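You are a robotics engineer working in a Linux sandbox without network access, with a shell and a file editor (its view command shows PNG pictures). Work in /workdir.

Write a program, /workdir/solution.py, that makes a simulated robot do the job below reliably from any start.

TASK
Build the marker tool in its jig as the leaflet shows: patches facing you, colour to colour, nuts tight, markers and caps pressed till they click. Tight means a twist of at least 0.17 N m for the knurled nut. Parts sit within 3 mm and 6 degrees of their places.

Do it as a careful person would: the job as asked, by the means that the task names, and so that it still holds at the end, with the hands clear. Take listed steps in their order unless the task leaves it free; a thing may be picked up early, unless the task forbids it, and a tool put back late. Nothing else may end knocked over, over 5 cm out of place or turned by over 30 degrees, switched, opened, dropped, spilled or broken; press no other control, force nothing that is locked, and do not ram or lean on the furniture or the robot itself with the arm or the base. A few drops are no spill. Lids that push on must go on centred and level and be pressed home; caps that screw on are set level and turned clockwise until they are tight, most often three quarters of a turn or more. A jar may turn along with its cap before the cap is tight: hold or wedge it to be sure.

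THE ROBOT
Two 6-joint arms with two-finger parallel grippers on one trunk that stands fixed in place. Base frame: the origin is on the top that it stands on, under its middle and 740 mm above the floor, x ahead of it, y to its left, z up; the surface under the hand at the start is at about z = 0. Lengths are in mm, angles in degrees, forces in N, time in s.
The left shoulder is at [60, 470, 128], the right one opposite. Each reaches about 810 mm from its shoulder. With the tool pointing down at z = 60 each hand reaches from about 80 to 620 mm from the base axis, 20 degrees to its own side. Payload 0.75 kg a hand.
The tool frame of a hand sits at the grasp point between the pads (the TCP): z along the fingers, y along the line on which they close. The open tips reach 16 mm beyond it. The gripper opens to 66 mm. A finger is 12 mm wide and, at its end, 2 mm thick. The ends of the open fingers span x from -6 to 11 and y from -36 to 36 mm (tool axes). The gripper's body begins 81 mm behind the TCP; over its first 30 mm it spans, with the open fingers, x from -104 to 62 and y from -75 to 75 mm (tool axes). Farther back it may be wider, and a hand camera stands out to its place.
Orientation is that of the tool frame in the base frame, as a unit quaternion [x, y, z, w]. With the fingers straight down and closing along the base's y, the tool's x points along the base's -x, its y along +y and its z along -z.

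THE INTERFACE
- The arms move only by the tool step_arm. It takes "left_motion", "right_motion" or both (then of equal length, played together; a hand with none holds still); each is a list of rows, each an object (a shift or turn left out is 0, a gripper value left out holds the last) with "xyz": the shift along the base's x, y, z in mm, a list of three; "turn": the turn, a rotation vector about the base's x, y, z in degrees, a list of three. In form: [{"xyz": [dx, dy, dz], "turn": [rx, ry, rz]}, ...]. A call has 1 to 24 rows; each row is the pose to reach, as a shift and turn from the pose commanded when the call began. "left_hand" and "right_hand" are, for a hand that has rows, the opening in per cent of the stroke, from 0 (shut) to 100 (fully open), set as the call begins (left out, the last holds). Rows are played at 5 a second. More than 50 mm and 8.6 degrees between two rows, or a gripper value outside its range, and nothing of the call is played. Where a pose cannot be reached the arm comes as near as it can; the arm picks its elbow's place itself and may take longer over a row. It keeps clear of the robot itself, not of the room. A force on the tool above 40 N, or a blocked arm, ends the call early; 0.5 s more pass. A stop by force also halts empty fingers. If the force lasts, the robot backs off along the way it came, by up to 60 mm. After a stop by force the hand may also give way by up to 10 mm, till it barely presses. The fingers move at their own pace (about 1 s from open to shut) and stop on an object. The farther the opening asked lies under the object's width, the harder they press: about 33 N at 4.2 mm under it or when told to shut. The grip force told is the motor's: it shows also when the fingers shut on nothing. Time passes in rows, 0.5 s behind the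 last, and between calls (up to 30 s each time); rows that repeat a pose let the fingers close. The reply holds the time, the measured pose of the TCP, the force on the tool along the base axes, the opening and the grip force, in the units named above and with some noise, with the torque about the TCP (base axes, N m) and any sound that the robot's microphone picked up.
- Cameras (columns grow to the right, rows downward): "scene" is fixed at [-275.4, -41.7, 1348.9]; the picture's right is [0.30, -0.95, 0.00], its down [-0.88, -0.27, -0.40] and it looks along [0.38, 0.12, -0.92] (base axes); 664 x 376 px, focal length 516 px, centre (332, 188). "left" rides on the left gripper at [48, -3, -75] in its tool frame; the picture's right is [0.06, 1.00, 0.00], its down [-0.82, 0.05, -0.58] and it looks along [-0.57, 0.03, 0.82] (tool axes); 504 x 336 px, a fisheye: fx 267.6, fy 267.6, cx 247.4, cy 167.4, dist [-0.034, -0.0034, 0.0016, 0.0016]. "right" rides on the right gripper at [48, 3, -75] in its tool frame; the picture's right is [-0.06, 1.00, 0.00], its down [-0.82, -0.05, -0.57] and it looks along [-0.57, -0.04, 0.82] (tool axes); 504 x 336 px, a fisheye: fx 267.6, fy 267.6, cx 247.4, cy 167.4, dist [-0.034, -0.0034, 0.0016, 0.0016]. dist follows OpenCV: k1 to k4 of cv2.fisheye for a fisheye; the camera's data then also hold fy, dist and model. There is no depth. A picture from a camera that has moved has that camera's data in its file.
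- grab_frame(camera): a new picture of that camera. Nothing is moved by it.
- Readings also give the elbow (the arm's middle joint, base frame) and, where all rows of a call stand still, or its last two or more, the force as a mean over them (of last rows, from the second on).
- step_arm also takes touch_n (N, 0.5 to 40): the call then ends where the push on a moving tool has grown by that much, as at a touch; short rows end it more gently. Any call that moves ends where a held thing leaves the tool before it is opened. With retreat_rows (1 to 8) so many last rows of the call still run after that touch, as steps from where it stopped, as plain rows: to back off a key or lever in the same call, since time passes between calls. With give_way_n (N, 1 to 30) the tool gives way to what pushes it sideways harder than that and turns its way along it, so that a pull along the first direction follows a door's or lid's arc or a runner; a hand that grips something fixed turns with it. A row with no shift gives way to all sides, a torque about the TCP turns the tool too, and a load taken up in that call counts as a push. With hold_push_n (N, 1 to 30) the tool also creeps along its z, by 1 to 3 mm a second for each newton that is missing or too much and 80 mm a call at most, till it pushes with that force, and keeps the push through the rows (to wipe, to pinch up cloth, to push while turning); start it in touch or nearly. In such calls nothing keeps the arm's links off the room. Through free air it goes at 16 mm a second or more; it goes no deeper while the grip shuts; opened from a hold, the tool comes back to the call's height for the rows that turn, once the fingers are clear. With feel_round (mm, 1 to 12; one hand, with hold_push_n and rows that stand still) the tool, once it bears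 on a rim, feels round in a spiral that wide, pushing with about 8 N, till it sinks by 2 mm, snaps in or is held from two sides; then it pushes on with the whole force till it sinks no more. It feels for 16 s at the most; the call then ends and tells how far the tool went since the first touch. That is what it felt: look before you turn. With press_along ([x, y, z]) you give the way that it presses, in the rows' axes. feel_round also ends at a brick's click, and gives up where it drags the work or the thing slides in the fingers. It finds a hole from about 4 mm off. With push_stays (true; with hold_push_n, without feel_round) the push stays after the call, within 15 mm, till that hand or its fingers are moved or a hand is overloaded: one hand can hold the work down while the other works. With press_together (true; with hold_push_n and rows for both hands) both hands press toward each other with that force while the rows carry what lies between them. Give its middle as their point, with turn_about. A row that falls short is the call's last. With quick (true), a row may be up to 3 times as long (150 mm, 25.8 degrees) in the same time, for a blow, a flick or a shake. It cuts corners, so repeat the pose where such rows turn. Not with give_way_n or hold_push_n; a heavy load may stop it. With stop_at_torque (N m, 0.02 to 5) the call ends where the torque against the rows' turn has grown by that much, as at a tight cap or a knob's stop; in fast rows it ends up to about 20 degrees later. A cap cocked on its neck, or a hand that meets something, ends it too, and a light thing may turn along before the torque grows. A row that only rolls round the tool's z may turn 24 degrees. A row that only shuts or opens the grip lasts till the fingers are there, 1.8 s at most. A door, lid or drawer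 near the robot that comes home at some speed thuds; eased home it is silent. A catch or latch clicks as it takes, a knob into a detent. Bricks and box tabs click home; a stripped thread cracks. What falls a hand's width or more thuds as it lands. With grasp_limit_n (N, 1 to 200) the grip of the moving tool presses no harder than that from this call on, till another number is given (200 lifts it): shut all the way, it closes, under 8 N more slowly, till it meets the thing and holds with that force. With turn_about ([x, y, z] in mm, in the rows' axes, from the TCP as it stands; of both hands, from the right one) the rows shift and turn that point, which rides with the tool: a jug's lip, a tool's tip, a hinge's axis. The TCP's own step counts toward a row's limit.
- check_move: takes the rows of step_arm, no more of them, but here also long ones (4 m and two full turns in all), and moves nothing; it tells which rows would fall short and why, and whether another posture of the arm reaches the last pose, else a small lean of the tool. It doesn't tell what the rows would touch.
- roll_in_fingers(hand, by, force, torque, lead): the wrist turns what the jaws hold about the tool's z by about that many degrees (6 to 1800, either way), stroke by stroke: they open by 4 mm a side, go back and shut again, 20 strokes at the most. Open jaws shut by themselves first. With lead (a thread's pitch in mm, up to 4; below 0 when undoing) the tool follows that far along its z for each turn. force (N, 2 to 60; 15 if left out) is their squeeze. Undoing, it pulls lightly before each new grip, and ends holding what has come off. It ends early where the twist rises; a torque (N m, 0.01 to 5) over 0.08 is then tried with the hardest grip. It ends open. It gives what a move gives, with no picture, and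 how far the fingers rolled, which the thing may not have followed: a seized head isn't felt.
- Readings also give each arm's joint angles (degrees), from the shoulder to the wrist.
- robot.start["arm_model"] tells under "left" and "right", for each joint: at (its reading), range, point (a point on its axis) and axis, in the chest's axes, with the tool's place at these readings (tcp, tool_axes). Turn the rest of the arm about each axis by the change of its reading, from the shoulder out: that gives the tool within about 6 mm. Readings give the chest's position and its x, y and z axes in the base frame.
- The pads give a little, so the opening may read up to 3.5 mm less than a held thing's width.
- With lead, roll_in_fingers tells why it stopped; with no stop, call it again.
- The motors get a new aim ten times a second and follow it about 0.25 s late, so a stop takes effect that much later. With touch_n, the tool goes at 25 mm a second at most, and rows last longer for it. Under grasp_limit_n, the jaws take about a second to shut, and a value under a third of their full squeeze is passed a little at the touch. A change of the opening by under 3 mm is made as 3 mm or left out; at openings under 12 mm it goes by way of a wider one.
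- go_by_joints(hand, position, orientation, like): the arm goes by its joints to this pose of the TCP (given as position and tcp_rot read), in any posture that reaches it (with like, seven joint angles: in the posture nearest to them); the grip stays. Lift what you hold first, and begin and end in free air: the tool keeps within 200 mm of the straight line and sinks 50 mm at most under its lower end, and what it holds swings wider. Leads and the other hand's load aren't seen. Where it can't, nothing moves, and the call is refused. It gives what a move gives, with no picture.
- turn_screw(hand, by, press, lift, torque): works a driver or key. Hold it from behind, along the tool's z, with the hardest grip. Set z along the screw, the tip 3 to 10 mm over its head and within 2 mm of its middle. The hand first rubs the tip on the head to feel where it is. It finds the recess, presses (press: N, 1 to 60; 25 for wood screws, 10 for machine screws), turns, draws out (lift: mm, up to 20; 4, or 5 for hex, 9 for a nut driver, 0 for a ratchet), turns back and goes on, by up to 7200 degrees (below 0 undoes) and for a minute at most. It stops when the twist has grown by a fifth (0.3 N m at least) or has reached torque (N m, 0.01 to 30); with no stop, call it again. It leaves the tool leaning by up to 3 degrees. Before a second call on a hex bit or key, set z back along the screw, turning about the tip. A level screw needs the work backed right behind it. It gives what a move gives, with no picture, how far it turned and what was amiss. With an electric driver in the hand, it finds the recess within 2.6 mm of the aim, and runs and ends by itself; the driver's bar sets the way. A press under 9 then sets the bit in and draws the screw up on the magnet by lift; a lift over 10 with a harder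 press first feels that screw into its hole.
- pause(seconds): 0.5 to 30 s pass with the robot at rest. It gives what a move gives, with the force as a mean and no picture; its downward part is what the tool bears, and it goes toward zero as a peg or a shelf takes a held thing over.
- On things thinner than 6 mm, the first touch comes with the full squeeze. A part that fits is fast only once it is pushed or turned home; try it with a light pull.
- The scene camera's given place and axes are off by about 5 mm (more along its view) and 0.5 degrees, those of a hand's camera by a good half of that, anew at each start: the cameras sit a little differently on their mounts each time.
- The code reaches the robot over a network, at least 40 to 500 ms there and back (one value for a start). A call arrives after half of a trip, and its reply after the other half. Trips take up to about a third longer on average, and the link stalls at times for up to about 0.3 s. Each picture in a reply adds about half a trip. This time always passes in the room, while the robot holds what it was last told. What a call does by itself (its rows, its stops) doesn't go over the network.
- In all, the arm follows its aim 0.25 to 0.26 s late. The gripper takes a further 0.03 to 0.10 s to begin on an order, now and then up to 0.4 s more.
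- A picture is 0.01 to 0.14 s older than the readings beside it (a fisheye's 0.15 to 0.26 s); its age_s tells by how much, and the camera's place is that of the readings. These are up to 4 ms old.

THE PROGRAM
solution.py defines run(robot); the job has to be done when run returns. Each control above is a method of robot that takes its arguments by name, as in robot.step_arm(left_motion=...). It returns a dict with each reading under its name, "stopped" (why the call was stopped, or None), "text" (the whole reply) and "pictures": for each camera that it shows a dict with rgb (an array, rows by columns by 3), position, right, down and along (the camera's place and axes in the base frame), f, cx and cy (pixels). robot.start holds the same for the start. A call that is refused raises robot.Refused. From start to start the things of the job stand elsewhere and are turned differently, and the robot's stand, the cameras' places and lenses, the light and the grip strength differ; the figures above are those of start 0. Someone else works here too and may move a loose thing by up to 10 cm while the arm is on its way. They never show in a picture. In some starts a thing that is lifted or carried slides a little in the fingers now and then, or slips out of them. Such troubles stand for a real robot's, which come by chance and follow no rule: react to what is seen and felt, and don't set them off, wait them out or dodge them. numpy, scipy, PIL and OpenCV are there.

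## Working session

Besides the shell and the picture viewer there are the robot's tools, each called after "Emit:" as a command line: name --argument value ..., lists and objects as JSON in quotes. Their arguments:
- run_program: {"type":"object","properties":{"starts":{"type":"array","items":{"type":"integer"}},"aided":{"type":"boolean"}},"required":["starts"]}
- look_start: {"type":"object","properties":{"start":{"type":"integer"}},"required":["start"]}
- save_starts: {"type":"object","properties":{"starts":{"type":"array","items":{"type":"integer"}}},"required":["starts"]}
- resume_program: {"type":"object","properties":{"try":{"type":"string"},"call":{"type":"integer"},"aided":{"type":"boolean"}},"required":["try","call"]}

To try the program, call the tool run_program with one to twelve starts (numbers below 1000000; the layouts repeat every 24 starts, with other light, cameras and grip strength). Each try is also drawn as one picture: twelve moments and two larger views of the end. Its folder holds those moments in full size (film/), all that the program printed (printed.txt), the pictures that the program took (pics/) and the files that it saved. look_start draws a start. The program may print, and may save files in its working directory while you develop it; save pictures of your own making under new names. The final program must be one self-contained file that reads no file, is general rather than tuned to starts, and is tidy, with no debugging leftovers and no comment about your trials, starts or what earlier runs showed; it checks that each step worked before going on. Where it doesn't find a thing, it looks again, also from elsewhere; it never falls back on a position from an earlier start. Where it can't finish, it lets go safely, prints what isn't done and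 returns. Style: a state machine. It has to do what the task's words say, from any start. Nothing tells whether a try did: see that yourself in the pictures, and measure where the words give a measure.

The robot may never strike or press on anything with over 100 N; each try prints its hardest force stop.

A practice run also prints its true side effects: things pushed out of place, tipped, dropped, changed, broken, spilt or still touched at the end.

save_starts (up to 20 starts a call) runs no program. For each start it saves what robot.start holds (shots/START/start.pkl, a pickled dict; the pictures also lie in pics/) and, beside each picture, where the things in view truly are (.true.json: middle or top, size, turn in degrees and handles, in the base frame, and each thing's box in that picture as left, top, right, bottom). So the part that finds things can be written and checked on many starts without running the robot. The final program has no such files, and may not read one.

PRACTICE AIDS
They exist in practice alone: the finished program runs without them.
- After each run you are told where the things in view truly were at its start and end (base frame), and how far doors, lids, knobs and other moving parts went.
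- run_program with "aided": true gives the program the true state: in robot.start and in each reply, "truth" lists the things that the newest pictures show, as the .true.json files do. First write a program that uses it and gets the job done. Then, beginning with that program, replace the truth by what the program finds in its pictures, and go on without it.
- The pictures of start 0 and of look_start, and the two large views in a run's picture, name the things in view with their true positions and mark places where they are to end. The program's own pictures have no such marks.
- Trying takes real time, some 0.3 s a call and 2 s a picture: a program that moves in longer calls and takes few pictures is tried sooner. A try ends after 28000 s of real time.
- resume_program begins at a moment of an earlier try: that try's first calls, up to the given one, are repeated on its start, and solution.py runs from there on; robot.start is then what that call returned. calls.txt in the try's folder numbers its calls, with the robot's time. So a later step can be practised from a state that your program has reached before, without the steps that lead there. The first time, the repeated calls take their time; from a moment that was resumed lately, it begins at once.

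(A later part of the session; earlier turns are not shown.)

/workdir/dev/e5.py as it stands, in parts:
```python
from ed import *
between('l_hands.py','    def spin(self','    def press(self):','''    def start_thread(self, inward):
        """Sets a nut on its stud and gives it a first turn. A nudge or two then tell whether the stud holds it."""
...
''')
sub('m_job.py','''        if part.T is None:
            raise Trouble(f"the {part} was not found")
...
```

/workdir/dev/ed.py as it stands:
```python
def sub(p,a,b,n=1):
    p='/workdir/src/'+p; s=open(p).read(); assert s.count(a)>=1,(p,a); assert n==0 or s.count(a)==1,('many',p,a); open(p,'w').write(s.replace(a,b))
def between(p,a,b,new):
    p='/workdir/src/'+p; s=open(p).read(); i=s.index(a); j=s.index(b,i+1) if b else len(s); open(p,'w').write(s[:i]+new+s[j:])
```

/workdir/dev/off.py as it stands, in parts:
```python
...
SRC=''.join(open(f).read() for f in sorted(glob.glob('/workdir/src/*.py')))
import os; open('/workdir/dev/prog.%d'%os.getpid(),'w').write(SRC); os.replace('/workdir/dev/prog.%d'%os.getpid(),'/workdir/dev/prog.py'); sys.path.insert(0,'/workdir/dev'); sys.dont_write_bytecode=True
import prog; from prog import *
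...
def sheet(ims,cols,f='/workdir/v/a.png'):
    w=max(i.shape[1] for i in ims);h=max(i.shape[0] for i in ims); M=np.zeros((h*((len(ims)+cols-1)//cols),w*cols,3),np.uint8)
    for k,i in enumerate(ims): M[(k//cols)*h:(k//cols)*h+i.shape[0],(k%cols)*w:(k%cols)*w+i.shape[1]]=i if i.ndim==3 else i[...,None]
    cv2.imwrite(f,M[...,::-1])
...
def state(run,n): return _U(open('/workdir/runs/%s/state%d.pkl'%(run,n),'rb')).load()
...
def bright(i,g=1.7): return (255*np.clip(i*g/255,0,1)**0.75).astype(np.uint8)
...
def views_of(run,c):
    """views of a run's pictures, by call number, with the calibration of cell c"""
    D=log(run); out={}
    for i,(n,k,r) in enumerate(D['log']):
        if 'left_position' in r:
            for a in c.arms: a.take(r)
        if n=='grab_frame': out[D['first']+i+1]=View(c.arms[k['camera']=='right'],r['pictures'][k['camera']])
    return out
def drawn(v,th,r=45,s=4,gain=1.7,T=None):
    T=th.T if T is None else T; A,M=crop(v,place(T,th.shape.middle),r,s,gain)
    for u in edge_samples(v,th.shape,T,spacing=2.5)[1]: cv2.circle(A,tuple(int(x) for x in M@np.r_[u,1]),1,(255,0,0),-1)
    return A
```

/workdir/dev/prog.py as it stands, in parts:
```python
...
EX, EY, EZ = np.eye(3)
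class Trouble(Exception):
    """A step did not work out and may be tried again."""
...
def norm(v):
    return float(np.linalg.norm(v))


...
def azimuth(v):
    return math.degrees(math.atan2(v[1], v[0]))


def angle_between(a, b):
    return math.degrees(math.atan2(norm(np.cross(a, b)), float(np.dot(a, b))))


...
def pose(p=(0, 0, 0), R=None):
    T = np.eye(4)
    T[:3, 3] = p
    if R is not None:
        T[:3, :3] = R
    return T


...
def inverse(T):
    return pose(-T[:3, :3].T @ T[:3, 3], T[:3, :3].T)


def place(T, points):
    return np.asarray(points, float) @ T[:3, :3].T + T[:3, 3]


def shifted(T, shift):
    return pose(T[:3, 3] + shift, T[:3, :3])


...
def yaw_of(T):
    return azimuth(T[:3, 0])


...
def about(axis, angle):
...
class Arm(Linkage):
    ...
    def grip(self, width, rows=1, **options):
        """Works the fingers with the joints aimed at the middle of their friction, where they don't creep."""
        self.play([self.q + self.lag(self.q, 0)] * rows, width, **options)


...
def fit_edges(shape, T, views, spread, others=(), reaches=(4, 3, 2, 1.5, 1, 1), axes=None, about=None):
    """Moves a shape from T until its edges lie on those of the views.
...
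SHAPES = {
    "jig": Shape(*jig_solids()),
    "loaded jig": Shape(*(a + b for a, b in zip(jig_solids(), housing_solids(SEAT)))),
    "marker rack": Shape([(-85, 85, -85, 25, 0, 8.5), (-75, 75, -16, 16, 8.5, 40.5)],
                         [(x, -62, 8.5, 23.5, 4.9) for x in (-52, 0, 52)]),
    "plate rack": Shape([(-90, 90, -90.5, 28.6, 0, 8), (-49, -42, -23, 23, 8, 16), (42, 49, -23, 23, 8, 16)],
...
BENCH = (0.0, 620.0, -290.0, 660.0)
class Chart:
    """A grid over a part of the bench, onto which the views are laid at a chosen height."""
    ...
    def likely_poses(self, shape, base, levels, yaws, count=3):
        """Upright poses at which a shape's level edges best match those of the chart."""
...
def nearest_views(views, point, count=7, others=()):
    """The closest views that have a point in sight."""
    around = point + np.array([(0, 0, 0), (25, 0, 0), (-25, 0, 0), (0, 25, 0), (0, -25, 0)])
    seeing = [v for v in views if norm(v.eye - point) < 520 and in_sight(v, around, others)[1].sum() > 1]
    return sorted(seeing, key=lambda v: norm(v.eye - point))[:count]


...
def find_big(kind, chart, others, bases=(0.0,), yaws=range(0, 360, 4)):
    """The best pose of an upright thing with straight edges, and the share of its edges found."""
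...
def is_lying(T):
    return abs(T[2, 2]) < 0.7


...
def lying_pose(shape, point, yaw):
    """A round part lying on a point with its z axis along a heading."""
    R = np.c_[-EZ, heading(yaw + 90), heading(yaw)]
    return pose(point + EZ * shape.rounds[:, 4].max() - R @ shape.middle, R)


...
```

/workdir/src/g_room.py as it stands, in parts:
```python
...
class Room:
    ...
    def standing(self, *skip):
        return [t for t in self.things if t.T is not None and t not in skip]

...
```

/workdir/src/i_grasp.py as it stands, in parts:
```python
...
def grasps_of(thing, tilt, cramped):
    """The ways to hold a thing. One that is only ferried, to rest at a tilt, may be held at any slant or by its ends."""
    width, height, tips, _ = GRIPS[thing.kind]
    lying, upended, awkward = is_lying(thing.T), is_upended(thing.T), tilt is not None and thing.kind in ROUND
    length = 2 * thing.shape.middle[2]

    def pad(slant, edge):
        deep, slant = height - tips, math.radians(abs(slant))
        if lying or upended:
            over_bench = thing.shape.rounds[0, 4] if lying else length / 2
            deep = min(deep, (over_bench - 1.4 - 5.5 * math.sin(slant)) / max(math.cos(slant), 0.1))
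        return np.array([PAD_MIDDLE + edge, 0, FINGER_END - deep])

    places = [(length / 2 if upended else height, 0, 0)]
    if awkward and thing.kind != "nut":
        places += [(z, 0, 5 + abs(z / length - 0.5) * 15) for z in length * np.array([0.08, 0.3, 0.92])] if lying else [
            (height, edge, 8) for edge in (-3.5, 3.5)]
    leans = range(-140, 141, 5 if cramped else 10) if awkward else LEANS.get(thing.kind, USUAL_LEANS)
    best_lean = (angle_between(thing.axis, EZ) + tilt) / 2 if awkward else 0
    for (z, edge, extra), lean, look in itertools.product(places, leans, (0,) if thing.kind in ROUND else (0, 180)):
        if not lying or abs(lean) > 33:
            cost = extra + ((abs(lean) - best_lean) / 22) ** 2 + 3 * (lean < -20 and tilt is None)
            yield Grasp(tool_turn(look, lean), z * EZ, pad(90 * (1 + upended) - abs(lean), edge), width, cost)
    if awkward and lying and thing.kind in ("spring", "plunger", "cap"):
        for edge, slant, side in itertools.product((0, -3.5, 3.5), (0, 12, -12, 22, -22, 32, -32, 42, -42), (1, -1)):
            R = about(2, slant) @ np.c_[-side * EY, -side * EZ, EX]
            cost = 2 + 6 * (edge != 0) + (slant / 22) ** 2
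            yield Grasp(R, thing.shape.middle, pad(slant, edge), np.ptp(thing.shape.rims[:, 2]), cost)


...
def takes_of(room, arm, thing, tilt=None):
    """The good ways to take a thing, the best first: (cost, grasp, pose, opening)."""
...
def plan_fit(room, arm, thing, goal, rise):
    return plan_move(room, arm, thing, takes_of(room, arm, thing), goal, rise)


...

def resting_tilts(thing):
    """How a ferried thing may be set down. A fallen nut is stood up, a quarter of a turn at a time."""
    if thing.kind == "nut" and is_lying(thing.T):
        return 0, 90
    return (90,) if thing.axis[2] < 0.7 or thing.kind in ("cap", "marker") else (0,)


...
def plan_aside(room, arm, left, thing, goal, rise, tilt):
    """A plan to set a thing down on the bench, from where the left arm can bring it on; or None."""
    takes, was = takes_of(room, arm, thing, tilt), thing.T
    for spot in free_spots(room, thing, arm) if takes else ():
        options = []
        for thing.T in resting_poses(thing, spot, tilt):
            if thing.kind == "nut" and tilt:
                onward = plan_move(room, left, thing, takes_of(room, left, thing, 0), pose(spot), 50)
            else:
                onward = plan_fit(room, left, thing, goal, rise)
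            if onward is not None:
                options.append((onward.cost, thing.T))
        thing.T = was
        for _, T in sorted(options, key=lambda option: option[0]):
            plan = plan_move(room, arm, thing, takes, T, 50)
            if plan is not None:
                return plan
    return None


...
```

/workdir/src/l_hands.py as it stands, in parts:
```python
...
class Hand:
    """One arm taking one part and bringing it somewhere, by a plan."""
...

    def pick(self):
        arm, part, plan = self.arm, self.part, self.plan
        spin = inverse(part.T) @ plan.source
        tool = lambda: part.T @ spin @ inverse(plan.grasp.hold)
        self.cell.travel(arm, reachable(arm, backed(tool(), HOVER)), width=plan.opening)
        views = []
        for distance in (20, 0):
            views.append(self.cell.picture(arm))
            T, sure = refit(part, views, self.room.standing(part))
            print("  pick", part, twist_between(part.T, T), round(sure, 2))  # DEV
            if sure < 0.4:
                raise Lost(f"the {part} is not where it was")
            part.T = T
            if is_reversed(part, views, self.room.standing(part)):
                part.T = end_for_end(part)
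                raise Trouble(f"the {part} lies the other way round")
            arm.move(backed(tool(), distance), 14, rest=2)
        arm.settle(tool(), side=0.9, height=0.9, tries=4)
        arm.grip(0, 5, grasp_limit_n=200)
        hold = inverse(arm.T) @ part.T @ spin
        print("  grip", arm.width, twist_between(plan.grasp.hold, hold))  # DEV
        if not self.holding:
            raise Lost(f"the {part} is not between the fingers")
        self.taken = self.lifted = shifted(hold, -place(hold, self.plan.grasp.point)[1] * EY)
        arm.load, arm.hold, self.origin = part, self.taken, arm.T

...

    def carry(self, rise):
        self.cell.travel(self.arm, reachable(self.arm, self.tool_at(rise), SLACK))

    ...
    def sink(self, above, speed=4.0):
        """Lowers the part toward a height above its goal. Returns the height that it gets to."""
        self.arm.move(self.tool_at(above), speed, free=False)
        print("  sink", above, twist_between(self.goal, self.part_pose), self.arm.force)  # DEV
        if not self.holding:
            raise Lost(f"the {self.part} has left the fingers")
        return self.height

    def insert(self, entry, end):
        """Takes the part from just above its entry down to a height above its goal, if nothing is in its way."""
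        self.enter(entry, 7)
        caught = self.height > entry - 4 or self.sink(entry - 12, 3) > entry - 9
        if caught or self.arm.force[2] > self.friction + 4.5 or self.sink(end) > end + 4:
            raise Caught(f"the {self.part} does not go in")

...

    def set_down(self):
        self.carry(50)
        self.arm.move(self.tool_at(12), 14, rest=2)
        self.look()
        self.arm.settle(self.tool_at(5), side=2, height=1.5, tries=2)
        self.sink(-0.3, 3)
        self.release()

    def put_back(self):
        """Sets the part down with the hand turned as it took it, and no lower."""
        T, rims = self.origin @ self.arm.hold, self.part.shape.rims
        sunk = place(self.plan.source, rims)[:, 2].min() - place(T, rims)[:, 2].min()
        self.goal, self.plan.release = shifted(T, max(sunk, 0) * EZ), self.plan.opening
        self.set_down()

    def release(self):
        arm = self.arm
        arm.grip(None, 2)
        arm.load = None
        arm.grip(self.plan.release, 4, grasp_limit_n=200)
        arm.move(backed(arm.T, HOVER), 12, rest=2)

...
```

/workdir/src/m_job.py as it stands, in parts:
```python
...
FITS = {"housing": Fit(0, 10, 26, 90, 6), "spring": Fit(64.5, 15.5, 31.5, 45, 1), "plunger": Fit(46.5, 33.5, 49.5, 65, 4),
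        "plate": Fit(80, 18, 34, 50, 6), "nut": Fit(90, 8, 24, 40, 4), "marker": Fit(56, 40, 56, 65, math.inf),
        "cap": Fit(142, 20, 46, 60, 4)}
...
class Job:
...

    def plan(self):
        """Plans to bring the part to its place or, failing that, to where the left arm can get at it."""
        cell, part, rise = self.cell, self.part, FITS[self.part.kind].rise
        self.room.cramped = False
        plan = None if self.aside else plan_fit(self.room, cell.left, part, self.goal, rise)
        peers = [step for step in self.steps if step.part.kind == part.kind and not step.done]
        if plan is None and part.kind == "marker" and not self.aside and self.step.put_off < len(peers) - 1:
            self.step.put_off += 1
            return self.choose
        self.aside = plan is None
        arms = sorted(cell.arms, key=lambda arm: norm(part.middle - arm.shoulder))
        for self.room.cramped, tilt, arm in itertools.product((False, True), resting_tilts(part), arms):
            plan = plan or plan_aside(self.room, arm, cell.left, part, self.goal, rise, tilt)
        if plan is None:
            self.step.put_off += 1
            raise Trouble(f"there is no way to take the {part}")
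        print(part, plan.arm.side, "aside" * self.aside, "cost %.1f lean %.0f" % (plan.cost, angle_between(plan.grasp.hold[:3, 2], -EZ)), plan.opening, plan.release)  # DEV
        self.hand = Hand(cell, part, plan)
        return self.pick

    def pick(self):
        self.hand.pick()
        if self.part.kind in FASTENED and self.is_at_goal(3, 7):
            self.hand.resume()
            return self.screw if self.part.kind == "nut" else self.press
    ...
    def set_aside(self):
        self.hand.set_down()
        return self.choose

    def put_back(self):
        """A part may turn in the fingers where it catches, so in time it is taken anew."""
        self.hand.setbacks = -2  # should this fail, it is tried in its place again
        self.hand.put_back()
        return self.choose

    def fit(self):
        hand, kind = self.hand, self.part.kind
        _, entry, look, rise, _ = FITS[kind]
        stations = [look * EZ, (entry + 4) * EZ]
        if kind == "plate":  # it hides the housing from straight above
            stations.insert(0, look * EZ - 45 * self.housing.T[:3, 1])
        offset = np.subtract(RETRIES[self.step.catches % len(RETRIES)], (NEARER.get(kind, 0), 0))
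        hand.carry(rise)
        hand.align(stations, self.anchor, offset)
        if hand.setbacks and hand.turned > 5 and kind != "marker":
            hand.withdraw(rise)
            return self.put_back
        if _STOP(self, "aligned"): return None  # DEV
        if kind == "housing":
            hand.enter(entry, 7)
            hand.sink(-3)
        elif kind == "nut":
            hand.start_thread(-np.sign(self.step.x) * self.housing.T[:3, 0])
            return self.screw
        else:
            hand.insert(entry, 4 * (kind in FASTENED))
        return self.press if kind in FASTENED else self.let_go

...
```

```bash
cd /workdir && cat > /tmp/e2.py <<'E'
import sys; sys.path.insert(0,'/workdir/dev')
from ed import *
sub('l_hands.py','''    def carry(self, rise):
''','''    def carry(self, goal, rise):
        self.goal = goal
''')
sub('l_hands.py','''    def set_down(self):
        self.carry(50)
''','''    def set_down(self, goal, opening):
        self.carry(goal, 50)
''')
sub('l_hands.py','''        self.sink(-0.3, 3)
        self.release()
''','''        self.sink(-0.3, 3)
        self.release(opening)
''')
sub('l_hands.py','''        self.goal, self.plan.release = shifted(T, max(sunk, 0) * EZ), self.plan.opening
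        self.set_down()

    def release(self):
''','''        self.set_down(shifted(T, max(sunk, 0) * EZ), self.plan.opening)

    def release(self, opening=None):
''')
sub('l_hands.py','arm.grip(self.plan.release, 4','arm.grip(opening or self.plan.release, 4')
sub('m_job.py','self.hand.set_down()','self.hand.set_down(self.hand.plan.target, self.hand.plan.release)')
sub('m_job.py','hand.carry(rise)','hand.carry(hand.plan.target, rise)')
sub('m_job.py','''        self.hand.setbacks = -2  # should this fail, it is tried in its place again
''','''        self.hand.setbacks = -2  # so that, should this fail, it is tried at its place again
''')
# B
between('m_job.py','    def plan(self):','    def pick(self):','''    def plan(self):
        """Plans to bring the part to its place or, failing that, to where the left arm can get at it."""
        cell, part, rise = self.cell, self.part, FITS[self.part.kind].rise
        arms = sorted(cell.arms, key=lambda arm: norm(part.middle - arm.shoulder))
        self.room.cramped, plan = False, None
        if part.kind == "spring" and is_lying(part.T):  # stood up first, it can be held upright and goes in more readily
            for arm in arms:
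                plan = plan or plan_aside(self.room, arm, cell.left, part, self.goal, rise, 0)
        direct = None if plan or self.aside else plan_fit(self.room, cell.left, part, self.goal, rise)
        peers = [step for step in self.steps if step.part.kind == part.kind and not step.done]
        if direct is None and part.kind == "marker" and not self.aside and self.step.put_off < len(peers) - 1:
            self.step.put_off += 1
            return self.choose
        self.aside, plan = direct is None, plan or direct
        for self.room.cramped, tilt, arm in itertools.product((False, True), resting_tilts(part), arms):
            plan = plan or plan_aside(self.room, arm, cell.left, part, self.goal, rise, tilt)
        if plan is None:
            self.step.put_off += 1
            raise Trouble(f"there is no way to take the {part}")
        print(part, plan.arm.side, "aside" * self.aside, "cost %.1f lean %.0f" % (plan.cost, angle_between(plan.grasp.hold[:3, 2], -EZ)), plan.opening, plan.release)  # DEV
        self.hand = Hand(cell, part, plan)
        return self.pick

''')
E
python3 /tmp/e2.py; cat > /tmp/t3.py <<'E'
import sys,re; sys.path.insert(0,'/workdir/dev')
from off import *
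for run in ['064_start225','064_start237','065_start233','065_start234','065_start235','066_start249','066_start256','066_start260','066_start261']:
    L=open(f'/workdir/runs/{run}/printed.txt').read().splitlines(); n=None
    for l in L:
        m=re.match(r'\[(\d+) ',l)
        if m: n=int(m.group(1))
        if l.startswith('  inspect spring'): ins=[float(x) for x in re.findall(r'-?\d+\.?\d*(?:e-?\d+)?',l)]
        if re.match(r'spring.*lean (4|5|6)',l): break
    J=state(run,n); c=J.cell
    st=[s for s in J.steps if s.part.kind=='spring' and not s.done]
    s=min([s for s in st if s.part.T is not None],key=lambda s:norm(s.part.middle-ins[:3])); J.step=s; p=s.part
    p.T=lying_pose(p.shape,np.r_[ins[:2],ins[2]-10.2],azimuth(ins[3:6])) if abs(ins[5])<0.7 else p.T
    t=time.time(); c.room.cramped=False
    out=[]
    for arm in c.arms:
        pl=plan_aside(c.room,arm,c.left,p,J.goal,45,0)
        if pl:
            tool=pl.source@inverse(pl.grasp.hold); tool2=pl.target@inverse(pl.grasp.hold)
            out.append((arm.side,round(pl.cost,1),'pick slant %.0f put lean %.0f'%(angle_between(tool[:3,2],-EZ),angle_between(tool2[:3,2],-EZ)),'pt',pl.grasp.point,'hold',place(pl.grasp.hold,pl.grasp.point),pl.target[:3,3],pl.grasp.width))
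    print(run,n,l,p.middle,p.axis,'%.0fs'%(time.time()-t)); [print('    ',*o) for o in out]
E
python3 /tmp/t3.py
```

```text
064_start225 140 spring left  cost 26.9 lean 55 40.4 40.4 [213.  297.   10.2] [0.05 1.   0.  ] 32s
064_start237 108 spring left  cost 18.1 lean 55 40.4 40.4 [156.  189.   10.2] [ 1.   -0.05  0.  ] 3s
     left 8.0 pick slant 40 put lean 50 pt [ 0.  0. 22.] hold [ 2.7 -0.  11.5] [340. 240.   0.] 20.4
065_start233 98 spring left  cost 17.5 lean 55 40.4 40.4 [316.  595.   10.2] [0.1  0.99 0.  ] 4s
     left 9.7 pick slant 30 put lean 60 pt [ 0.  0. 22.] hold [ 2.7 -0.  11.5] [400. 240.   0.] 20.4
065_start234 73 spring left  cost 18.2 lean 55 40.4 40.4 [306.  322.   10.2] [0.16 0.99 0.  ] 4s
     left 9.8 pick slant 30 put lean 60 pt [ 0.  0. 22.] hold [ 2.7 -0.  11.5] [360. 240.   0.] 20.4
065_start235 133 spring left  cost 17.4 lean 55 40.4 40.4 [196.  495.   10.2] [1. 0. 0.] 3s
     left 8.3 pick slant 30 put lean 60 pt [ 0.  0. 22.] hold [ 2.7 -0.  11.5] [420. 200.   0.] 20.4
066_start249 135 spring left  cost 26.8 lean 55 40.4 40.4 [213.  297.   10.2] [0.05 1.   0.  ] 22s
066_start256 149 spring left  cost 18.8 lean 55 40.4 40.4 [184.  486.   10.2] [-0.95  0.31  0.  ] 2s
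     left 11.6 pick slant 30 put lean 60 pt [ 0.  0. 22.] hold [ 2.7 -0.  11.5] [120. 220.   0.] 20.4
066_start260 159 spring left aside cost 24.1 lean 40 32.4 40.4 [173. 539.  15.] [0. 0. 1.] 8s
     left 23.8 pick slant 40 put lean 40 pt [ 0.  0. 22.] hold [ 6.2 -0.  11.5] [360. 120.   0.] 20.4
066_start261 73 spring left  cost 17.0 lean 55 40.4 40.4 [156.  190.   10.2] [ 1.   -0.05  0.  ] 3s
     left 7.9 pick slant 40 put lean 50 pt [ 0.  0. 22.] hold [ 2.7 -0.  11.5] [340. 220.   0.] 20.4
```

```bash
cd /workdir && python3 - <<'E'
import sys; sys.path.insert(0,'/workdir/dev')
from ed import *
sub('i_grasp.py','if awkward and lying and thing.kind in ("spring", "plunger", "cap"):','if tilt and lying and thing.kind in ("spring", "plunger", "cap"):')
E
sed -i "s/for run in \[.*\]:/for run in ['064_start225','066_start249']:/" /tmp/t3.py; cat >> /tmp/t3.py <<'E'
    for cost,g,T,w in takes_of(c.room,c.left,p,0)[:12]:
        tool=T@inverse(g.hold); print('   take %.1f'%cost,g.point,'slant %.0f lean %.0f'%(angle_between(tool[:3,2],-EZ),angle_between(g.hold[:3,2],-EZ)),g.hold[:3,2],w)
E
python3 /tmp/t3.py
```

```text
064_start225 140 spring left  cost 26.9 lean 55 40.4 40.4 [213.  297.   10.2] [0.05 1.   0.  ] 25s
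   take 4.3 [ 0.  0. 22.] slant 20 lean 70 [ 0.94  0.   -0.34] 40.4
   take 4.8 [ 0.  0. 22.] slant 20 lean 70 [-0.94 -0.   -0.34] 40.4
   take 5.4 [ 0.  0. 22.] slant 30 lean 60 [ 0.87  0.   -0.5 ] 40.4
   take 5.8 [ 0.  0. 22.] slant 10 lean 80 [-0.98  0.   -0.17] 40.4
   take 6.7 [ 0.  0. 22.] slant 10 lean 80 [ 0.98  0.   -0.17] 40.4
   take 10.8 [ 0.  0. 22.] slant 10 lean 100 [-0.98  0.    0.17] 40.4
   take 10.9 [ 0.  0. 22.] slant 10 lean 100 [0.98 0.   0.17] 40.4
   take 12.3 [ 0.  0. 22.] slant 20 lean 110 [0.94 0.   0.34] 40.4
   take 12.4 [ 0.  0. 22.] slant 20 lean 110 [-0.94  0.    0.34] 40.4
   take 12.8 [0. 0. 9.] slant 20 lean 70 [-0.94 -0.   -0.34] 40.4
   take 12.9 [0. 0. 9.] slant 20 lean 70 [ 0.94  0.   -0.34] 40.4
   take 13.0 [0. 0. 9.] slant 30 lean 60 [ 0.87  0.   -0.5 ] 40.4
066_start249 135 spring left  cost 26.8 lean 55 40.4 40.4 [213.  297.   10.2] [0.05 1.   0.  ] 28s
   take 4.3 [ 0.  0. 22.] slant 20 lean 70 [ 0.94  0.   -0.34] 40.4
   take 4.8 [ 0.  0. 22.] slant 20 lean 70 [-0.94 -0.   -0.34] 40.4
   take 5.3 [ 0.  0. 22.] slant 30 lean 60 [ 0.87  0.   -0.5 ] 40.4
   take 5.8 [ 0.  0. 22.] slant 10 lean 80 [-0.98  0.   -0.17] 40.4
   take 6.6 [ 0.  0. 22.] slant 10 lean 80 [ 0.98  0.   -0.17] 40.4
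   take 10.7 [ 0.  0. 22.] slant 10 lean 100 [-0.98  0.    0.17] 40.4
   take 10.7 [ 0.  0. 22.] slant 0 lean 90 [-1.  0. -0.] 40.4
   take 10.8 [ 0.  0. 22.] slant 10 lean 100 [0.98 0.   0.17] 40.4
   take 12.3 [ 0.  0. 22.] slant 20 lean 110 [0.94 0.   0.34] 40.4
   take 12.4 [ 0.  0. 22.] slant 20 lean 110 [-0.94  0.    0.34] 40.4
   take 12.9 [0. 0. 9.] slant 30 lean 60 [ 0.87  0.   -0.5 ] 40.4
   take 13.7 [0. 0. 9.] slant 30 lean 60 [-0.87 -0.   -0.5 ] 40.4
```

```bash
cd /workdir && python3 - <<'E'
import sys; sys.path.insert(0,'/workdir/dev')
from ed import *
between('m_job.py','    def plan(self):','    def pick(self):','''    def plan(self):
        """Plans to bring the part to its place or, failing that, to where the left arm can get at it."""
        cell, part, rise = self.cell, self.part, FITS[self.part.kind].rise
        self.room.cramped = False
        plan = None if self.aside or is_to_be_stood_up(part) else plan_fit(self.room, cell.left, part, self.goal, rise)
        peers = [step for step in self.steps if step.part.kind == part.kind and not step.done]
        if plan is None and part.kind == "marker" and not self.aside and self.step.put_off < len(peers) - 1:
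            self.step.put_off += 1
            return self.choose
        self.aside = plan is None
        arms = sorted(cell.arms, key=lambda arm: norm(part.middle - arm.shoulder))
        for self.room.cramped, tilt, arm in itertools.product((False, True), resting_tilts(part), arms):
            plan = plan or plan_aside(self.room, arm, cell.left, part, self.goal, rise, tilt)
        if plan is None:
            self.step.put_off += 1
            raise Trouble(f"there is no way to take the {part}")
        print(part, plan.arm.side, "aside" * self.aside, "cost %.1f lean %.0f" % (plan.cost, angle_between(plan.grasp.hold[:3, 2], -EZ)), plan.opening, plan.release)  # DEV
        self.hand = Hand(cell, part, plan)
        return self.pick

''')
sub('i_grasp.py','''def resting_tilts(thing):
    """How a ferried thing may be set down. A fallen nut is stood up, a quarter of a turn at a time."""
    if thing.kind == "nut" and is_lying(thing.T):
        return 0, 90
''','''def is_to_be_stood_up(thing):
    """Nuts and springs are fitted with the hand upright."""
    return thing.kind in ("nut", "spring") and is_lying(thing.T)


def resting_tilts(thing):
    """How a ferried thing may be set down. An upended nut is stood up a quarter of a turn at a time."""
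    if is_to_be_stood_up(thing):
        return 0, 90
''')
sub('i_grasp.py','if thing.kind == "nut" and tilt:','if is_to_be_stood_up(thing):')
E
cat > /tmp/t3.py <<'E'
import sys,re; sys.path.insert(0,'/workdir/dev')
from off import *
for run in ['064_start225','066_start249']:
    L=open(f'/workdir/runs/{run}/printed.txt').read().splitlines(); n=None
    for l in L:
        m=re.match(r'\[(\d+) ',l)
        if m: n=int(m.group(1))
        if l.startswith('  inspect spring'): ins=[float(x) for x in re.findall(r'-?\d+\.?\d*(?:e-?\d+)?',l)]
        if re.match(r'spring.*lean (4|5|6)',l): break
    J=state(run,n); c=J.cell
    st=[s for s in J.steps if s.part.kind=='spring' and not s.done]
    s=min([s for s in st if s.part.T is not None],key=lambda s:norm(s.part.middle-ins[:3])); J.step=s; p=s.part
    p.T=lying_pose(p.shape,np.r_[ins[:2],ins[2]-10.2],azimuth(ins[3:6])) if abs(ins[5])<0.7 else p.T
    for k in range(3):
        t=time.time(); J.aside=False; J.plan(); pl=J.hand.plan
        tool=pl.source@inverse(pl.grasp.hold); tool2=pl.target@inverse(pl.grasp.hold)
        print('    pick slant %.0f put lean %.0f'%(angle_between(tool[:3,2],-EZ),angle_between(tool2[:3,2],-EZ)),'pt',pl.grasp.point,pl.grasp.width,pl.target[:3,3],pl.target[:3,2],'%.0fs'%(time.time()-t))
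        p.T=pl.target
        if not J.aside: break
E
python3 /tmp/t3.py
```

```text
spring left aside cost 5.4 lean 80 40.4 40.4
    pick slant 10 put lean 10 pt [ 0.  0. 22.] 20.4 [329.39 169.39  10.2 ] [0.71 0.71 0.  ] 38s
spring left aside cost 7.6 lean 40 40.4 40.4
    pick slant 50 put lean 40 pt [ 0.  0. 22.] 20.4 [340. 180.   0.] [0. 0. 1.] 3s
spring left  cost 4.6 lean 0 40.4 40.4
    pick slant 0 put lean 0 pt [ 0.  0. 22.] 20.4 [221.63 135.81  74.5 ] [0. 0. 1.] 2s
spring left aside cost 5.4 lean 80 40.4 40.4
    pick slant 10 put lean 10 pt [ 0.  0. 22.] 20.4 [329.39 169.39  10.2 ] [0.71 0.71 0.  ] 34s
spring left aside cost 8.5 lean 40 40.4 40.4
    pick slant 50 put lean 40 pt [ 0.  0. 22.] 20.4 [340. 180.   0.] [0. 0. 1.] 3s
spring left  cost 4.6 lean 0 40.4 40.4
    pick slant 0 put lean 0 pt [ 0.  0. 22.] 20.4 [223.27 134.52  74.5 ] [0. 0. 1.] 2s
```

```bash
cd /workdir && cat > /tmp/t4.py <<'E'
import re,glob,numpy as np
for f in sorted(glob.glob('runs/06[0-6]*/printed.txt')):
    L=open(f).read().splitlines(); kind=None; out=[]
    for i,l in enumerate(L):
        m=re.match(r'^(?:\w+ )?(housing|spring|plunger|plate|nut|marker|cap) (left|right)',l)
        if m: kind=m.group(1); last=i
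        if l.startswith('trouble') and ('left the' in l): out.append('%s(%s)'%(kind,L[i-1].split()[0]))
    print(f[5:17],out,[l for l in L if l.startswith(('the marker','not done'))][:1][0][:40] if any(l.startswith(('the marker','not done')) for l in L) else '?')
E
python3 /tmp/t4.py | grep -v '\[\]'; sed -n '/^\[.*plunger/,$p' runs/066_start260/printed.txt | grep -nE -A14 "^plate left" | head -70
```

```text
060_start188 ['housing(hold)'] not done: housing, spring, spring, sprin
062_start192 ['nut(hold)'] not done: nut, teal marker, purple marke
064_start216 ['plate(grip)'] the marker tool is built
065_start224 ['nut(grip)'] the marker tool is built
066_start260 ['plate(hold)'] not done: plate, nut, nut, teal marker, 
42:plate left  cost 4.4 lean 0 54 54
43-  pick plate [ 0.86 -0.34 -0.35 -0.1   2.62 -0.04] 0.96
44-  pick plate [ 0.04 -0.02  0.08 -0.01 -0.12  0.  ] 0.94
45-  grip 32.9 [ 0.13  0.63 -0.82  0.2  -0.32  0.14]
46-  hold [ 0.1   0.6  -0.04  0.05  0.04 -0.08] 0.77 32.9 1
47-trouble: the left arm was stopped: stopped in row 5 (left hand): the held thing left the tool; the commanded pose is now the measured one
48-[400 t=724] plate
49-trouble: the plate was not found
50-[448 t=827] plate
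51-trouble: the plate was not found
52-[486 t=925] plate
53-  found plate [296.17 361.46   7.86]
54-[528 t=1033] plate
55-trouble: there is no way to take the plate
56-[528 t=1033] plate
```

```bash
cd /workdir && cat src/e_fit.py src/d_shapes.py; cat > /tmp/t5.py <<'E'
import sys,re; sys.path.insert(0,'/workdir/dev')
from off import *
J=state('066_start260',400); c=J.cell; print(J.part,J.part.T)
V=views_of('066_start260',c); print([k for k in V if 385<k<450])
ks=[k for k in V if 400<k<415]
sheet([bright(V[k].rgb) for k in ks],2)
E
python3 /tmp/t5.py
```

```text
# ------------------------------------------------------------- fitting edges

def open_mask(view):
    """The pixels that show neither the fingers nor the lens's rim."""
    if "open" not in view.cache:
        mask = view.lens_mask().astype(np.uint8)
        back = inverse(view.arm.true_mount())
        for finger in finger_points(view.width, np.linspace(16, -68, 20), (0, 0.5, 1)):
            uv = view.pixels(place(back, finger))
            for a in range(19):
                cv2.fillConvexPoly(mask, cv2.convexHull(np.vstack([uv[a::20], uv[a + 1::20]]).astype(np.int32)), 0)
        view.cache["open"] = cv2.erode(mask, np.ones((7, 7)), borderType=cv2.BORDER_CONSTANT, borderValue=0)
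    return view.cache["open"]


def in_sight(view, points, others=(), margin=1.0):
    """Where points show in a view, and which of them nothing hides."""
    uv = view.project(points)
    seen = sample(open_mask(view), uv, cv2.INTER_NEAREST) > 0
    for other in others:
        if seen.any() and lies_between(other, view.eye, points[seen]):
            seen[seen] = ~other.hides(view.eye, points[seen], margin)
    return uv, seen


def lies_between(thing, eye, points):
    reach, to = points - eye, thing.middle - eye
    along = np.clip(reach @ to / (reach ** 2).sum(1), 0, 1)
    return ((reach * along[:, None] - to) ** 2).sum(1).min() < (thing.shape.radius + 3) ** 2


def edge_map(view):
    """How strong an edge each pixel has, in units of the grain, as a vector of twice its direction."""
    if "edges" not in view.cache:
        rgb = view.rgb.astype(np.float32)
        grey = rgb.mean(2, keepdims=True)
        image = cv2.GaussianBlur(grey + 1.6 * (rgb - grey), (0, 0), 0.7)
        gx, gy = cv2.Scharr(image, -1, 1, 0), cv2.Scharr(image, -1, 0, 1)
        field = np.dstack([(gx * gx - gy * gy).sum(2), 2 * (gx * gy).sum(2)])
        grain = np.percentile(np.hypot(field[..., 0], field[..., 1])[open_mask(view) > 0], 35)
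        view.cache["edges"] = field / np.float32(grain)
    return view.cache["edges"]


def steady_view(views):
    """The last of some views of one hand, with only the edges that stay in place in them all: those of what it holds."""
    fields = np.array([edge_map(view) for view in views])
    sizes = np.hypot(fields[..., 0], fields[..., 1])[..., None] + 1
    steady = copy.copy(views[-1])
    steady.cache = {"edges": (np.exp(np.log(sizes).mean(0)) * (fields / sizes).mean(0)).astype(np.float32)}
    return steady


def edge_samples(view, shape, T, others=(), spacing=2.5):
    """A shape's visible edge points: where they are, where they show, and the normals there."""
    eye = place(inverse(T), view.eye)
    edges = shape.seen_edges(eye, max(1, int(spacing * norm(eye - shape.middle) / view.f / EDGE_STEP)))
    points = place(T, edges[:, :3])
    uv, seen = in_sight(view, points, others)
    points, uv = points[seen], uv[seen]
    along = view.project(points + 0.1 * edges[seen, 3:] @ T[:3, :3].T) - uv
    long = np.hypot(*along.T) > 0.03 * view.f / norm(eye - shape.middle)
    return points[long], uv[long], unit(along[long, ::-1] * (1, -1))


def across(field, uv, normals):
    """The strength of the edges at uv that lie across the normals."""
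    values = sample(field, uv)
    nx, ny = normals[..., 0], normals[..., 1]
    return values[..., 0] * (nx * nx - ny * ny) + values[..., 1] * 2 * nx * ny


def nearest_edges(view, uv, normals, reach):
    """For each sample, the distance along its normal to the likeliest edge, and how clear that is."""
    steps = np.arange(-math.ceil(2 * reach) - 2, math.ceil(2 * reach) + 3.0)
    places = uv[:, None] + steps[:, None] * normals[:, None]
    along = normals[:, None, ::-1] * (1.0, -1.0)
    strength = np.maximum(sum(across(edge_map(view), places + k * along, normals[:, None]) for k in (-1, 0, 1)) / 3, 0)
    strength = np.sqrt(strength) * sample(open_mask(view), places, cv2.INTER_NEAREST)
    before, here, after = strength[:, :-2], strength[:, 1:-1], strength[:, 2:]
    peak = (here >= before) & (here > after)
    offset = steps[1:-1] + np.clip(0.5 * (after - before) / np.maximum(2 * here - before - after, 1e-6), -0.5, 0.5)
    clear = peak * here ** 2 / (here ** 2 + 10) * (0.5 + 0.5 * here / (here.max(1, keepdims=True) + 1e-6))
    best = (np.arange(len(uv)), (clear * np.exp(-0.5 * (offset / reach) ** 2)).argmax(1))
    return offset[best], clear[best]


def fit_edges(shape, T, views, spread, others=(), reaches=(4, 3, 2, 1.5, 1, 1), axes=None, about=None):
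    """Moves a shape from T until its edges lie on those of the views.

    spread is how far T may be off: shift and turn about the given axes.
    Returns the pose, and the share of its edges that were found.
    """
    axes = np.kron(np.eye(2), np.eye(3) if axes is None else axes)
    about = place(T, shape.middle if about is None else about)
    first, moved, share = T, np.zeros(6), 0.0
    for reach in reaches:
        A, b = np.diag(np.asarray(spread, float) ** -2), -moved / np.square(spread)
        found = count = 0
        for view in views:
            points, uv, normals = edge_samples(view, shape, T, others)
            if len(points) < 4:
                continue
            offset, clear = nearest_edges(view, uv, normals, reach)
            shift = np.stack([((view.project(points + 0.01 * e) - uv) * normals).sum(1) * 100 for e in np.eye(3)], 1)
            J = np.c_[shift, np.radians(np.cross(points - about - axes[:3, :3] @ moved[:3], shift))] @ axes
            weight = clear / (1 + (offset / reach) ** 2) ** 2
            weight *= 2 / reach / (1 + weight.sum() / 150)
            A += J.T @ (J * weight[:, None])
            b += J.T @ (weight * offset)
            found, count = found + (clear * np.exp(-0.5 * (offset / 0.9) ** 2)).sum(), count + len(points)
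        moved += np.linalg.solve(A, b)
        T, share = twisted(first, axes @ moved, about), found / (count + 10)
    return T, share


# -------------------------------------------------------------------- shapes

EDGE_STEP = 1.0


def stroke(a, b):
    """Points and directions along a straight edge."""
    a, b = np.array(a, float), np.array(b, float)
    count = max(1, round(norm(b - a) / EDGE_STEP))
    return np.c_[a + (b - a) * ((np.arange(count) + 0.5) / count)[:, None], np.tile(unit(b - a), (count, 1))]


def ring(z, r, x=0.0, y=0.0):
    a = np.linspace(0, 2 * np.pi, max(12, round(2 * np.pi * r / EDGE_STEP)), endpoint=False)
    return np.c_[x + r * np.cos(a), y + r * np.sin(a), z + 0 * a, -np.sin(a), np.cos(a), 0 * a]


def outline(*corners):
    return np.vstack([stroke(a, b) for a, b in zip(corners, corners[1:] + corners[:1])])


def box_edges(x0, x1, y0, y1, z0, z1):
    corners = [(x0, y0), (x1, y0), (x1, y1), (x0, y1)]
    return np.vstack([outline(*[(x, y, z) for x, y in corners]) for z in (z0, z1)]
                     + [stroke((x, y, z0), (x, y, z1)) for x, y in corners])


class Shape:
    """Boxes (x0, x1, y0, y1, z0, z1), cylinders (x, y, z0, z1, r) and further edges marked on them.

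    A smooth shape shows no edges but the marked ones; a clear one hides nothing.
    """

    def __init__(self, boxes=(), rounds=(), marks=(), smooth=False, clear=False):
        self.boxes = np.array(boxes, float).reshape(-1, 3, 2)
        self.rounds = np.array(rounds, float).reshape(-1, 5)
        self.clear = clear
        edges = [box_edges(*b) for b in boxes] + [ring(z, r, x, y) for x, y, z0, z1, r in rounds for z in (z0, z1)]
        edges = np.vstack(edges)
        side = unit(np.cross(edges[:, 3:], np.where(np.abs(edges[:, 5:]) > 0.5, EX, EZ)))
        up = np.cross(edges[:, 3:], side)
        inside = sum(self.distance(edges[:, :3] + 0.2 * (a * side + b * up)) < 0 for a in (-1, 1) for b in (-1, 1))
        self.edges = np.vstack([edges[(inside % 2 == 1) & (not smooth)]] + list(marks))
        self.middle = (edges[:, :3].min(0) + edges[:, :3].max(0)) / 2
        self.radius = np.linalg.norm(edges[:, :3] - self.middle, axis=1).max()
        self.hull = edges[inside < 4][::5, :3]
        self.rims = edges[::3, :3]

    def distance(self, points):
        """Signed distance of points from the solid."""
        p, parts = points[..., None, :], []
        if len(self.boxes):
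            out = np.maximum(self.boxes[..., 0] - p, p - self.boxes[..., 1])
            parts.append(np.sqrt((np.maximum(out, 0) ** 2).sum(-1)) + np.minimum(out.max(-1), 0))
        if len(self.rounds):
            x, y, z0, z1, r = self.rounds.T
            a, b = np.hypot(p[..., 0] - x, p[..., 1] - y) - r, np.maximum(z0 - p[..., 2], p[..., 2] - z1)
            parts.append(np.hypot(np.maximum(a, 0), np.maximum(b, 0)) + np.minimum(np.maximum(a, b), 0))
        return np.concatenate(parts, -1).min(-1)

    def hides(self, eye, points, margin=-0.3):
        """Whether the solid, grown by a margin, stands between an eye and each point."""
        hidden = np.zeros(len(points), bool)
        if self.clear:
            return hidden
        d = (points - eye + 1e-7)[:, None]
        if len(self.boxes):
            a, b = (self.boxes[..., 0] - margin - eye) / d, (self.boxes[..., 1] + margin - eye) / d
            first, last = np.minimum(a, b).max(-1), np.maximum(a, b).min(-1)
            hidden |= ((first < last) & (first < 1) & (last > 0)).any(1)
        if len(self.rounds):
            x, y, z0, z1, r = self.rounds.T
            ex, ey, dx, dy, dz = eye[0] - x, eye[1] - y, d[..., 0], d[..., 1], d[..., 2]
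            dd = dx * dx + dy * dy
            mid = -(ex * dx + ey * dy) / dd
            half = np.sqrt(np.maximum(mid * mid - (ex * ex + ey * ey - (r + margin) ** 2) / dd, 0))
            a, b = (z0 - margin - eye[2]) / dz, (z1 + margin - eye[2]) / dz
            first, last = np.maximum(mid - half, np.minimum(a, b)), np.minimum(mid + half, np.maximum(a, b))
            hidden |= ((first < last) & (first < 1) & (last > 0)).any(1)
        return hidden

    def seen_edges(self, eye, stride=1):
        """The edges and the outlines of the cylinders that an eye can see."""
        edges = [self.edges]
        for x, y, z0, z1, r in self.rounds:
            far, toward = math.hypot(eye[0] - x, eye[1] - y), math.atan2(eye[1] - y, eye[0] - x)
            for a in (toward + math.acos(r / far), toward - math.acos(r / far)) if far > 1.5 * r else ():
                edges.append(stroke(*[(x + r * math.cos(a), y + r * math.sin(a), z) for z in (z0, z1)]))
        edges = np.vstack(edges)[::stride]
        return edges[~self.hides(eye, edges[:, :3])]


def turned_shape(*steps, **looks):
    """A part turned about its z axis, from steps (z0, z1, r)."""
    return Shape(rounds=[(0, 0, *step) for step in steps], **looks)


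class Thing:
    def __init__(self, kind, shape, T=None, colour=None):
        self.kind, self.shape, self.T, self.colour = kind, shape, T, colour

    def __str__(self):
        return f"{self.colour} {self.kind}" if self.colour else self.kind

    @property
    def middle(self):
        return place(self.T, self.shape.middle)

    @property
    def axis(self):
        return self.T[:3, 2]

    def distance(self, points):
        return self.shape.distance(place(inverse(self.T), points))

    def hides(self, eye, points, margin=1.0):
        back = inverse(self.T)
        return self.shape.hides(place(back, eye), place(back, points), margin)


# The hand, in the tool's axes. A finger's sections: z, x from, x to, inner face, outer face.
FINGER = np.array([[16, -2.5, 9, 0, 2], [-30, -20, 21, 1.5, 22], [-55, -30, 30, 3, 24], [-80, -22, 22, 3, 24]])
HAND_BALLS = np.array([(x, y, -94, 19) for x in (-18, 12) for y in range(-60, 61, 20)]
                      + [(50, 0, -79, 14), (-86, 0, -108, 29), (-66, 0, -110, 29), (0, 0, -125, 34),
                         (0, -22, -160, 40), (0, 22, -160, 40), (0, 0, -200, 48)], float)


def finger_points(width, heights, across=(0, 0.5, 1)):
    """Points on both fingers' faces."""
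    x0, x1, inner, outer = (np.interp(-np.asarray(heights), -FINGER[:, 0], FINGER[:, k]) for k in (1, 2, 3, 4))
    return np.array([np.vstack([np.c_[x0 + t * (x1 - x0), side * (width / 2 + face), heights]
                                for t in across for face in (inner, outer)]) for side in (-1, 1)])
plate [[ -0.01   1.     0.01 282.43]
 [ -1.    -0.01  -0.01 290.65]
 [ -0.01  -0.01   1.    10.55]
 [  0.     0.     0.     1.  ]]
[387, 390, 392, 396, 403, 405, 407, 409, 411, 414, 417, 419, 422, 425, 427, 429, 431, 433, 435, 437, 439, 441, 444, 446, 448]
```

View /workdir/v/a.png

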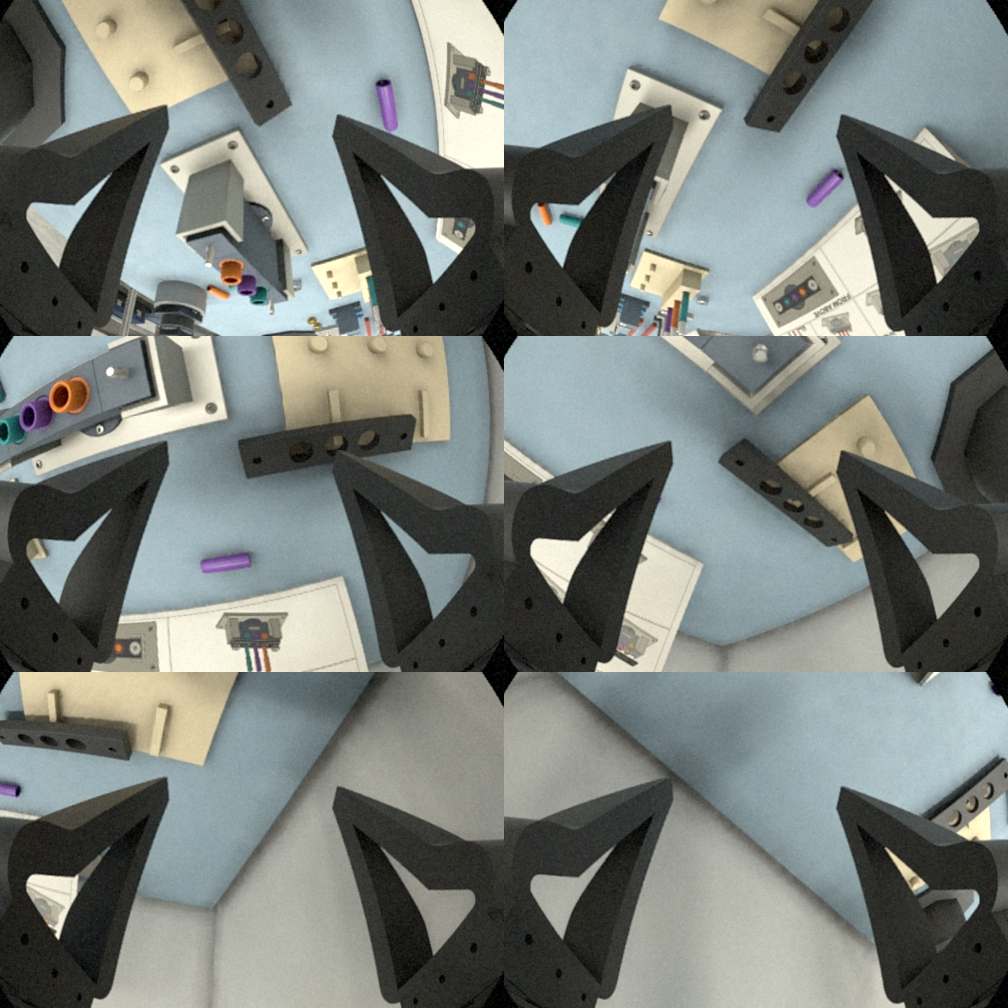

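```bash
cd /workdir && cat > /tmp/t6.py <<'E'
import sys,re; sys.path.insert(0,'/workdir/dev')
from off import *
J=state('066_start260',400); c=J.cell; part=J.part; x,y,_=part.middle; part.T=None
V=views_of('066_start260',c)
def find_plate(chart, others):
    shape, fits = SHAPES["plate"], []
    for base in (16.0, 8.0, 0.0):
        for T in chart.likely_poses(shape, base, (10,), range(0, 180, 4)):
            views = nearest_views(chart.views, place(T, shape.middle),5)
            for roll in (0, 30, -30):
                F=fit_edges(shape, T @ pose(R=about(0, roll)), views, (5, 5, 5, 10, 4, 4), others, (8, 6, 4, 3, 2, 1.5, 1, 1), T[:3, :3])
                fits.append((*F,base,roll))
    return sorted(fits,key=lambda f:-f[1])
for name,vs,b in (('local',[V[k] for k in V if 400<k<410],(x-140,x+140,y-140,y+140)),('comb',[V[k] for k in V if 410<k<449],BENCH),('comb2',[V[k] for k in V if 449<k<487],BENCH)):
    t=time.time(); ch=Chart(vs,b,2.0); T,s=find_big("plate", ch, c.room.standing(), (16.0, 0.0), range(0, 180, 4)); print(name,len(vs),'flat',T[:3,3],round(s,2),'%.1fs'%(time.time()-t))
    t=time.time(); F=find_plate(ch,c.room.standing())
    for T,s,base,roll in F[:7]: print('   ',T[:3,3],T[:3,2],'yaw %.0f'%yaw_of(T),round(s,2),base,roll)
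    print('%.1fs'%(time.time()-t))
    if name=='local': part.T=F[0][0]; sheet([drawn(v,part,110,2) for v in vs],2); pickle.dump(part.T,open('/tmp/plate.pkl','wb')); part.T=None
E
python3 /tmp/t6.py
```

```text
local 4 flat [296.02 358.7    5.68] 0.39 1.4s
    [294.16 359.67  11.57] [ 0.36 -0.01  0.93] yaw 92 0.5 16.0 30
    [294.16 359.68  11.56] [ 0.36 -0.01  0.93] yaw 92 0.5 8.0 30
    [294.16 359.67  11.52] [ 0.36 -0.01  0.93] yaw 92 0.5 0.0 30
    [295.78 359.66   7.27] [ 0.01 -0.02  1.  ] yaw 92 0.39 8.0 0
    [295.77 359.32   6.98] [ 0.01 -0.02  1.  ] yaw 92 0.39 0.0 0
    [295.88 359.85   7.99] [-0.   -0.01  1.  ] yaw 92 0.39 16.0 0
    [295.83 359.08   6.96] [-0.   -0.02  1.  ] yaw 92 0.39 0.0 -30
5.1s
comb 17 flat [295.32 359.5   13.86] 0.35 5.0s
    [293.44 359.39  11.98] [ 0.39 -0.01  0.92] yaw 92 0.53 8.0 30
    [293.33 359.31  12.42] [ 0.42 -0.01  0.91] yaw 92 0.51 16.0 30
    [293.75 359.65  10.69] [ 0.21 -0.    0.98] yaw 92 0.43 16.0 0
    [298.67 361.99   0.97] [-0.26 -0.03  0.96] yaw 91 0.4 0.0 -30
    [294.89 358.22   7.87] [ 0.07 -0.03  1.  ] yaw 92 0.4 8.0 0
    [292.41 388.19  12.37] [ 0.37 -0.01  0.93] yaw 91 0.4 8.0 30
    [295.05 362.84   5.94] [ 0.07 -0.03  1.  ] yaw 92 0.4 0.0 30
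8.2s
comb2 17 flat [296.88 359.8    2.99] 0.36 4.4s
    [293.63 359.49  12.12] [ 0.4  -0.02  0.92] yaw 91 0.59 16.0 30
    [293.63 359.49  12.1 ] [ 0.4  -0.02  0.92] yaw 91 0.59 8.0 30
    [293.67 359.54  11.65] [ 0.34 -0.02  0.94] yaw 91 0.54 16.0 0
    [294.41 359.8    8.83] [ 0.16 -0.01  0.99] yaw 92 0.44 8.0 0
    [294.79 359.51   7.74] [ 0.1  -0.01  0.99] yaw 91 0.43 8.0 -30
    [295.62 360.06   5.99] [ 0.05 -0.02  1.  ] yaw 91 0.42 0.0 0
    [296.48 359.75  12.95] [-0.13 -0.02  0.99] yaw 91 0.4 16.0 -30
6.4s
```

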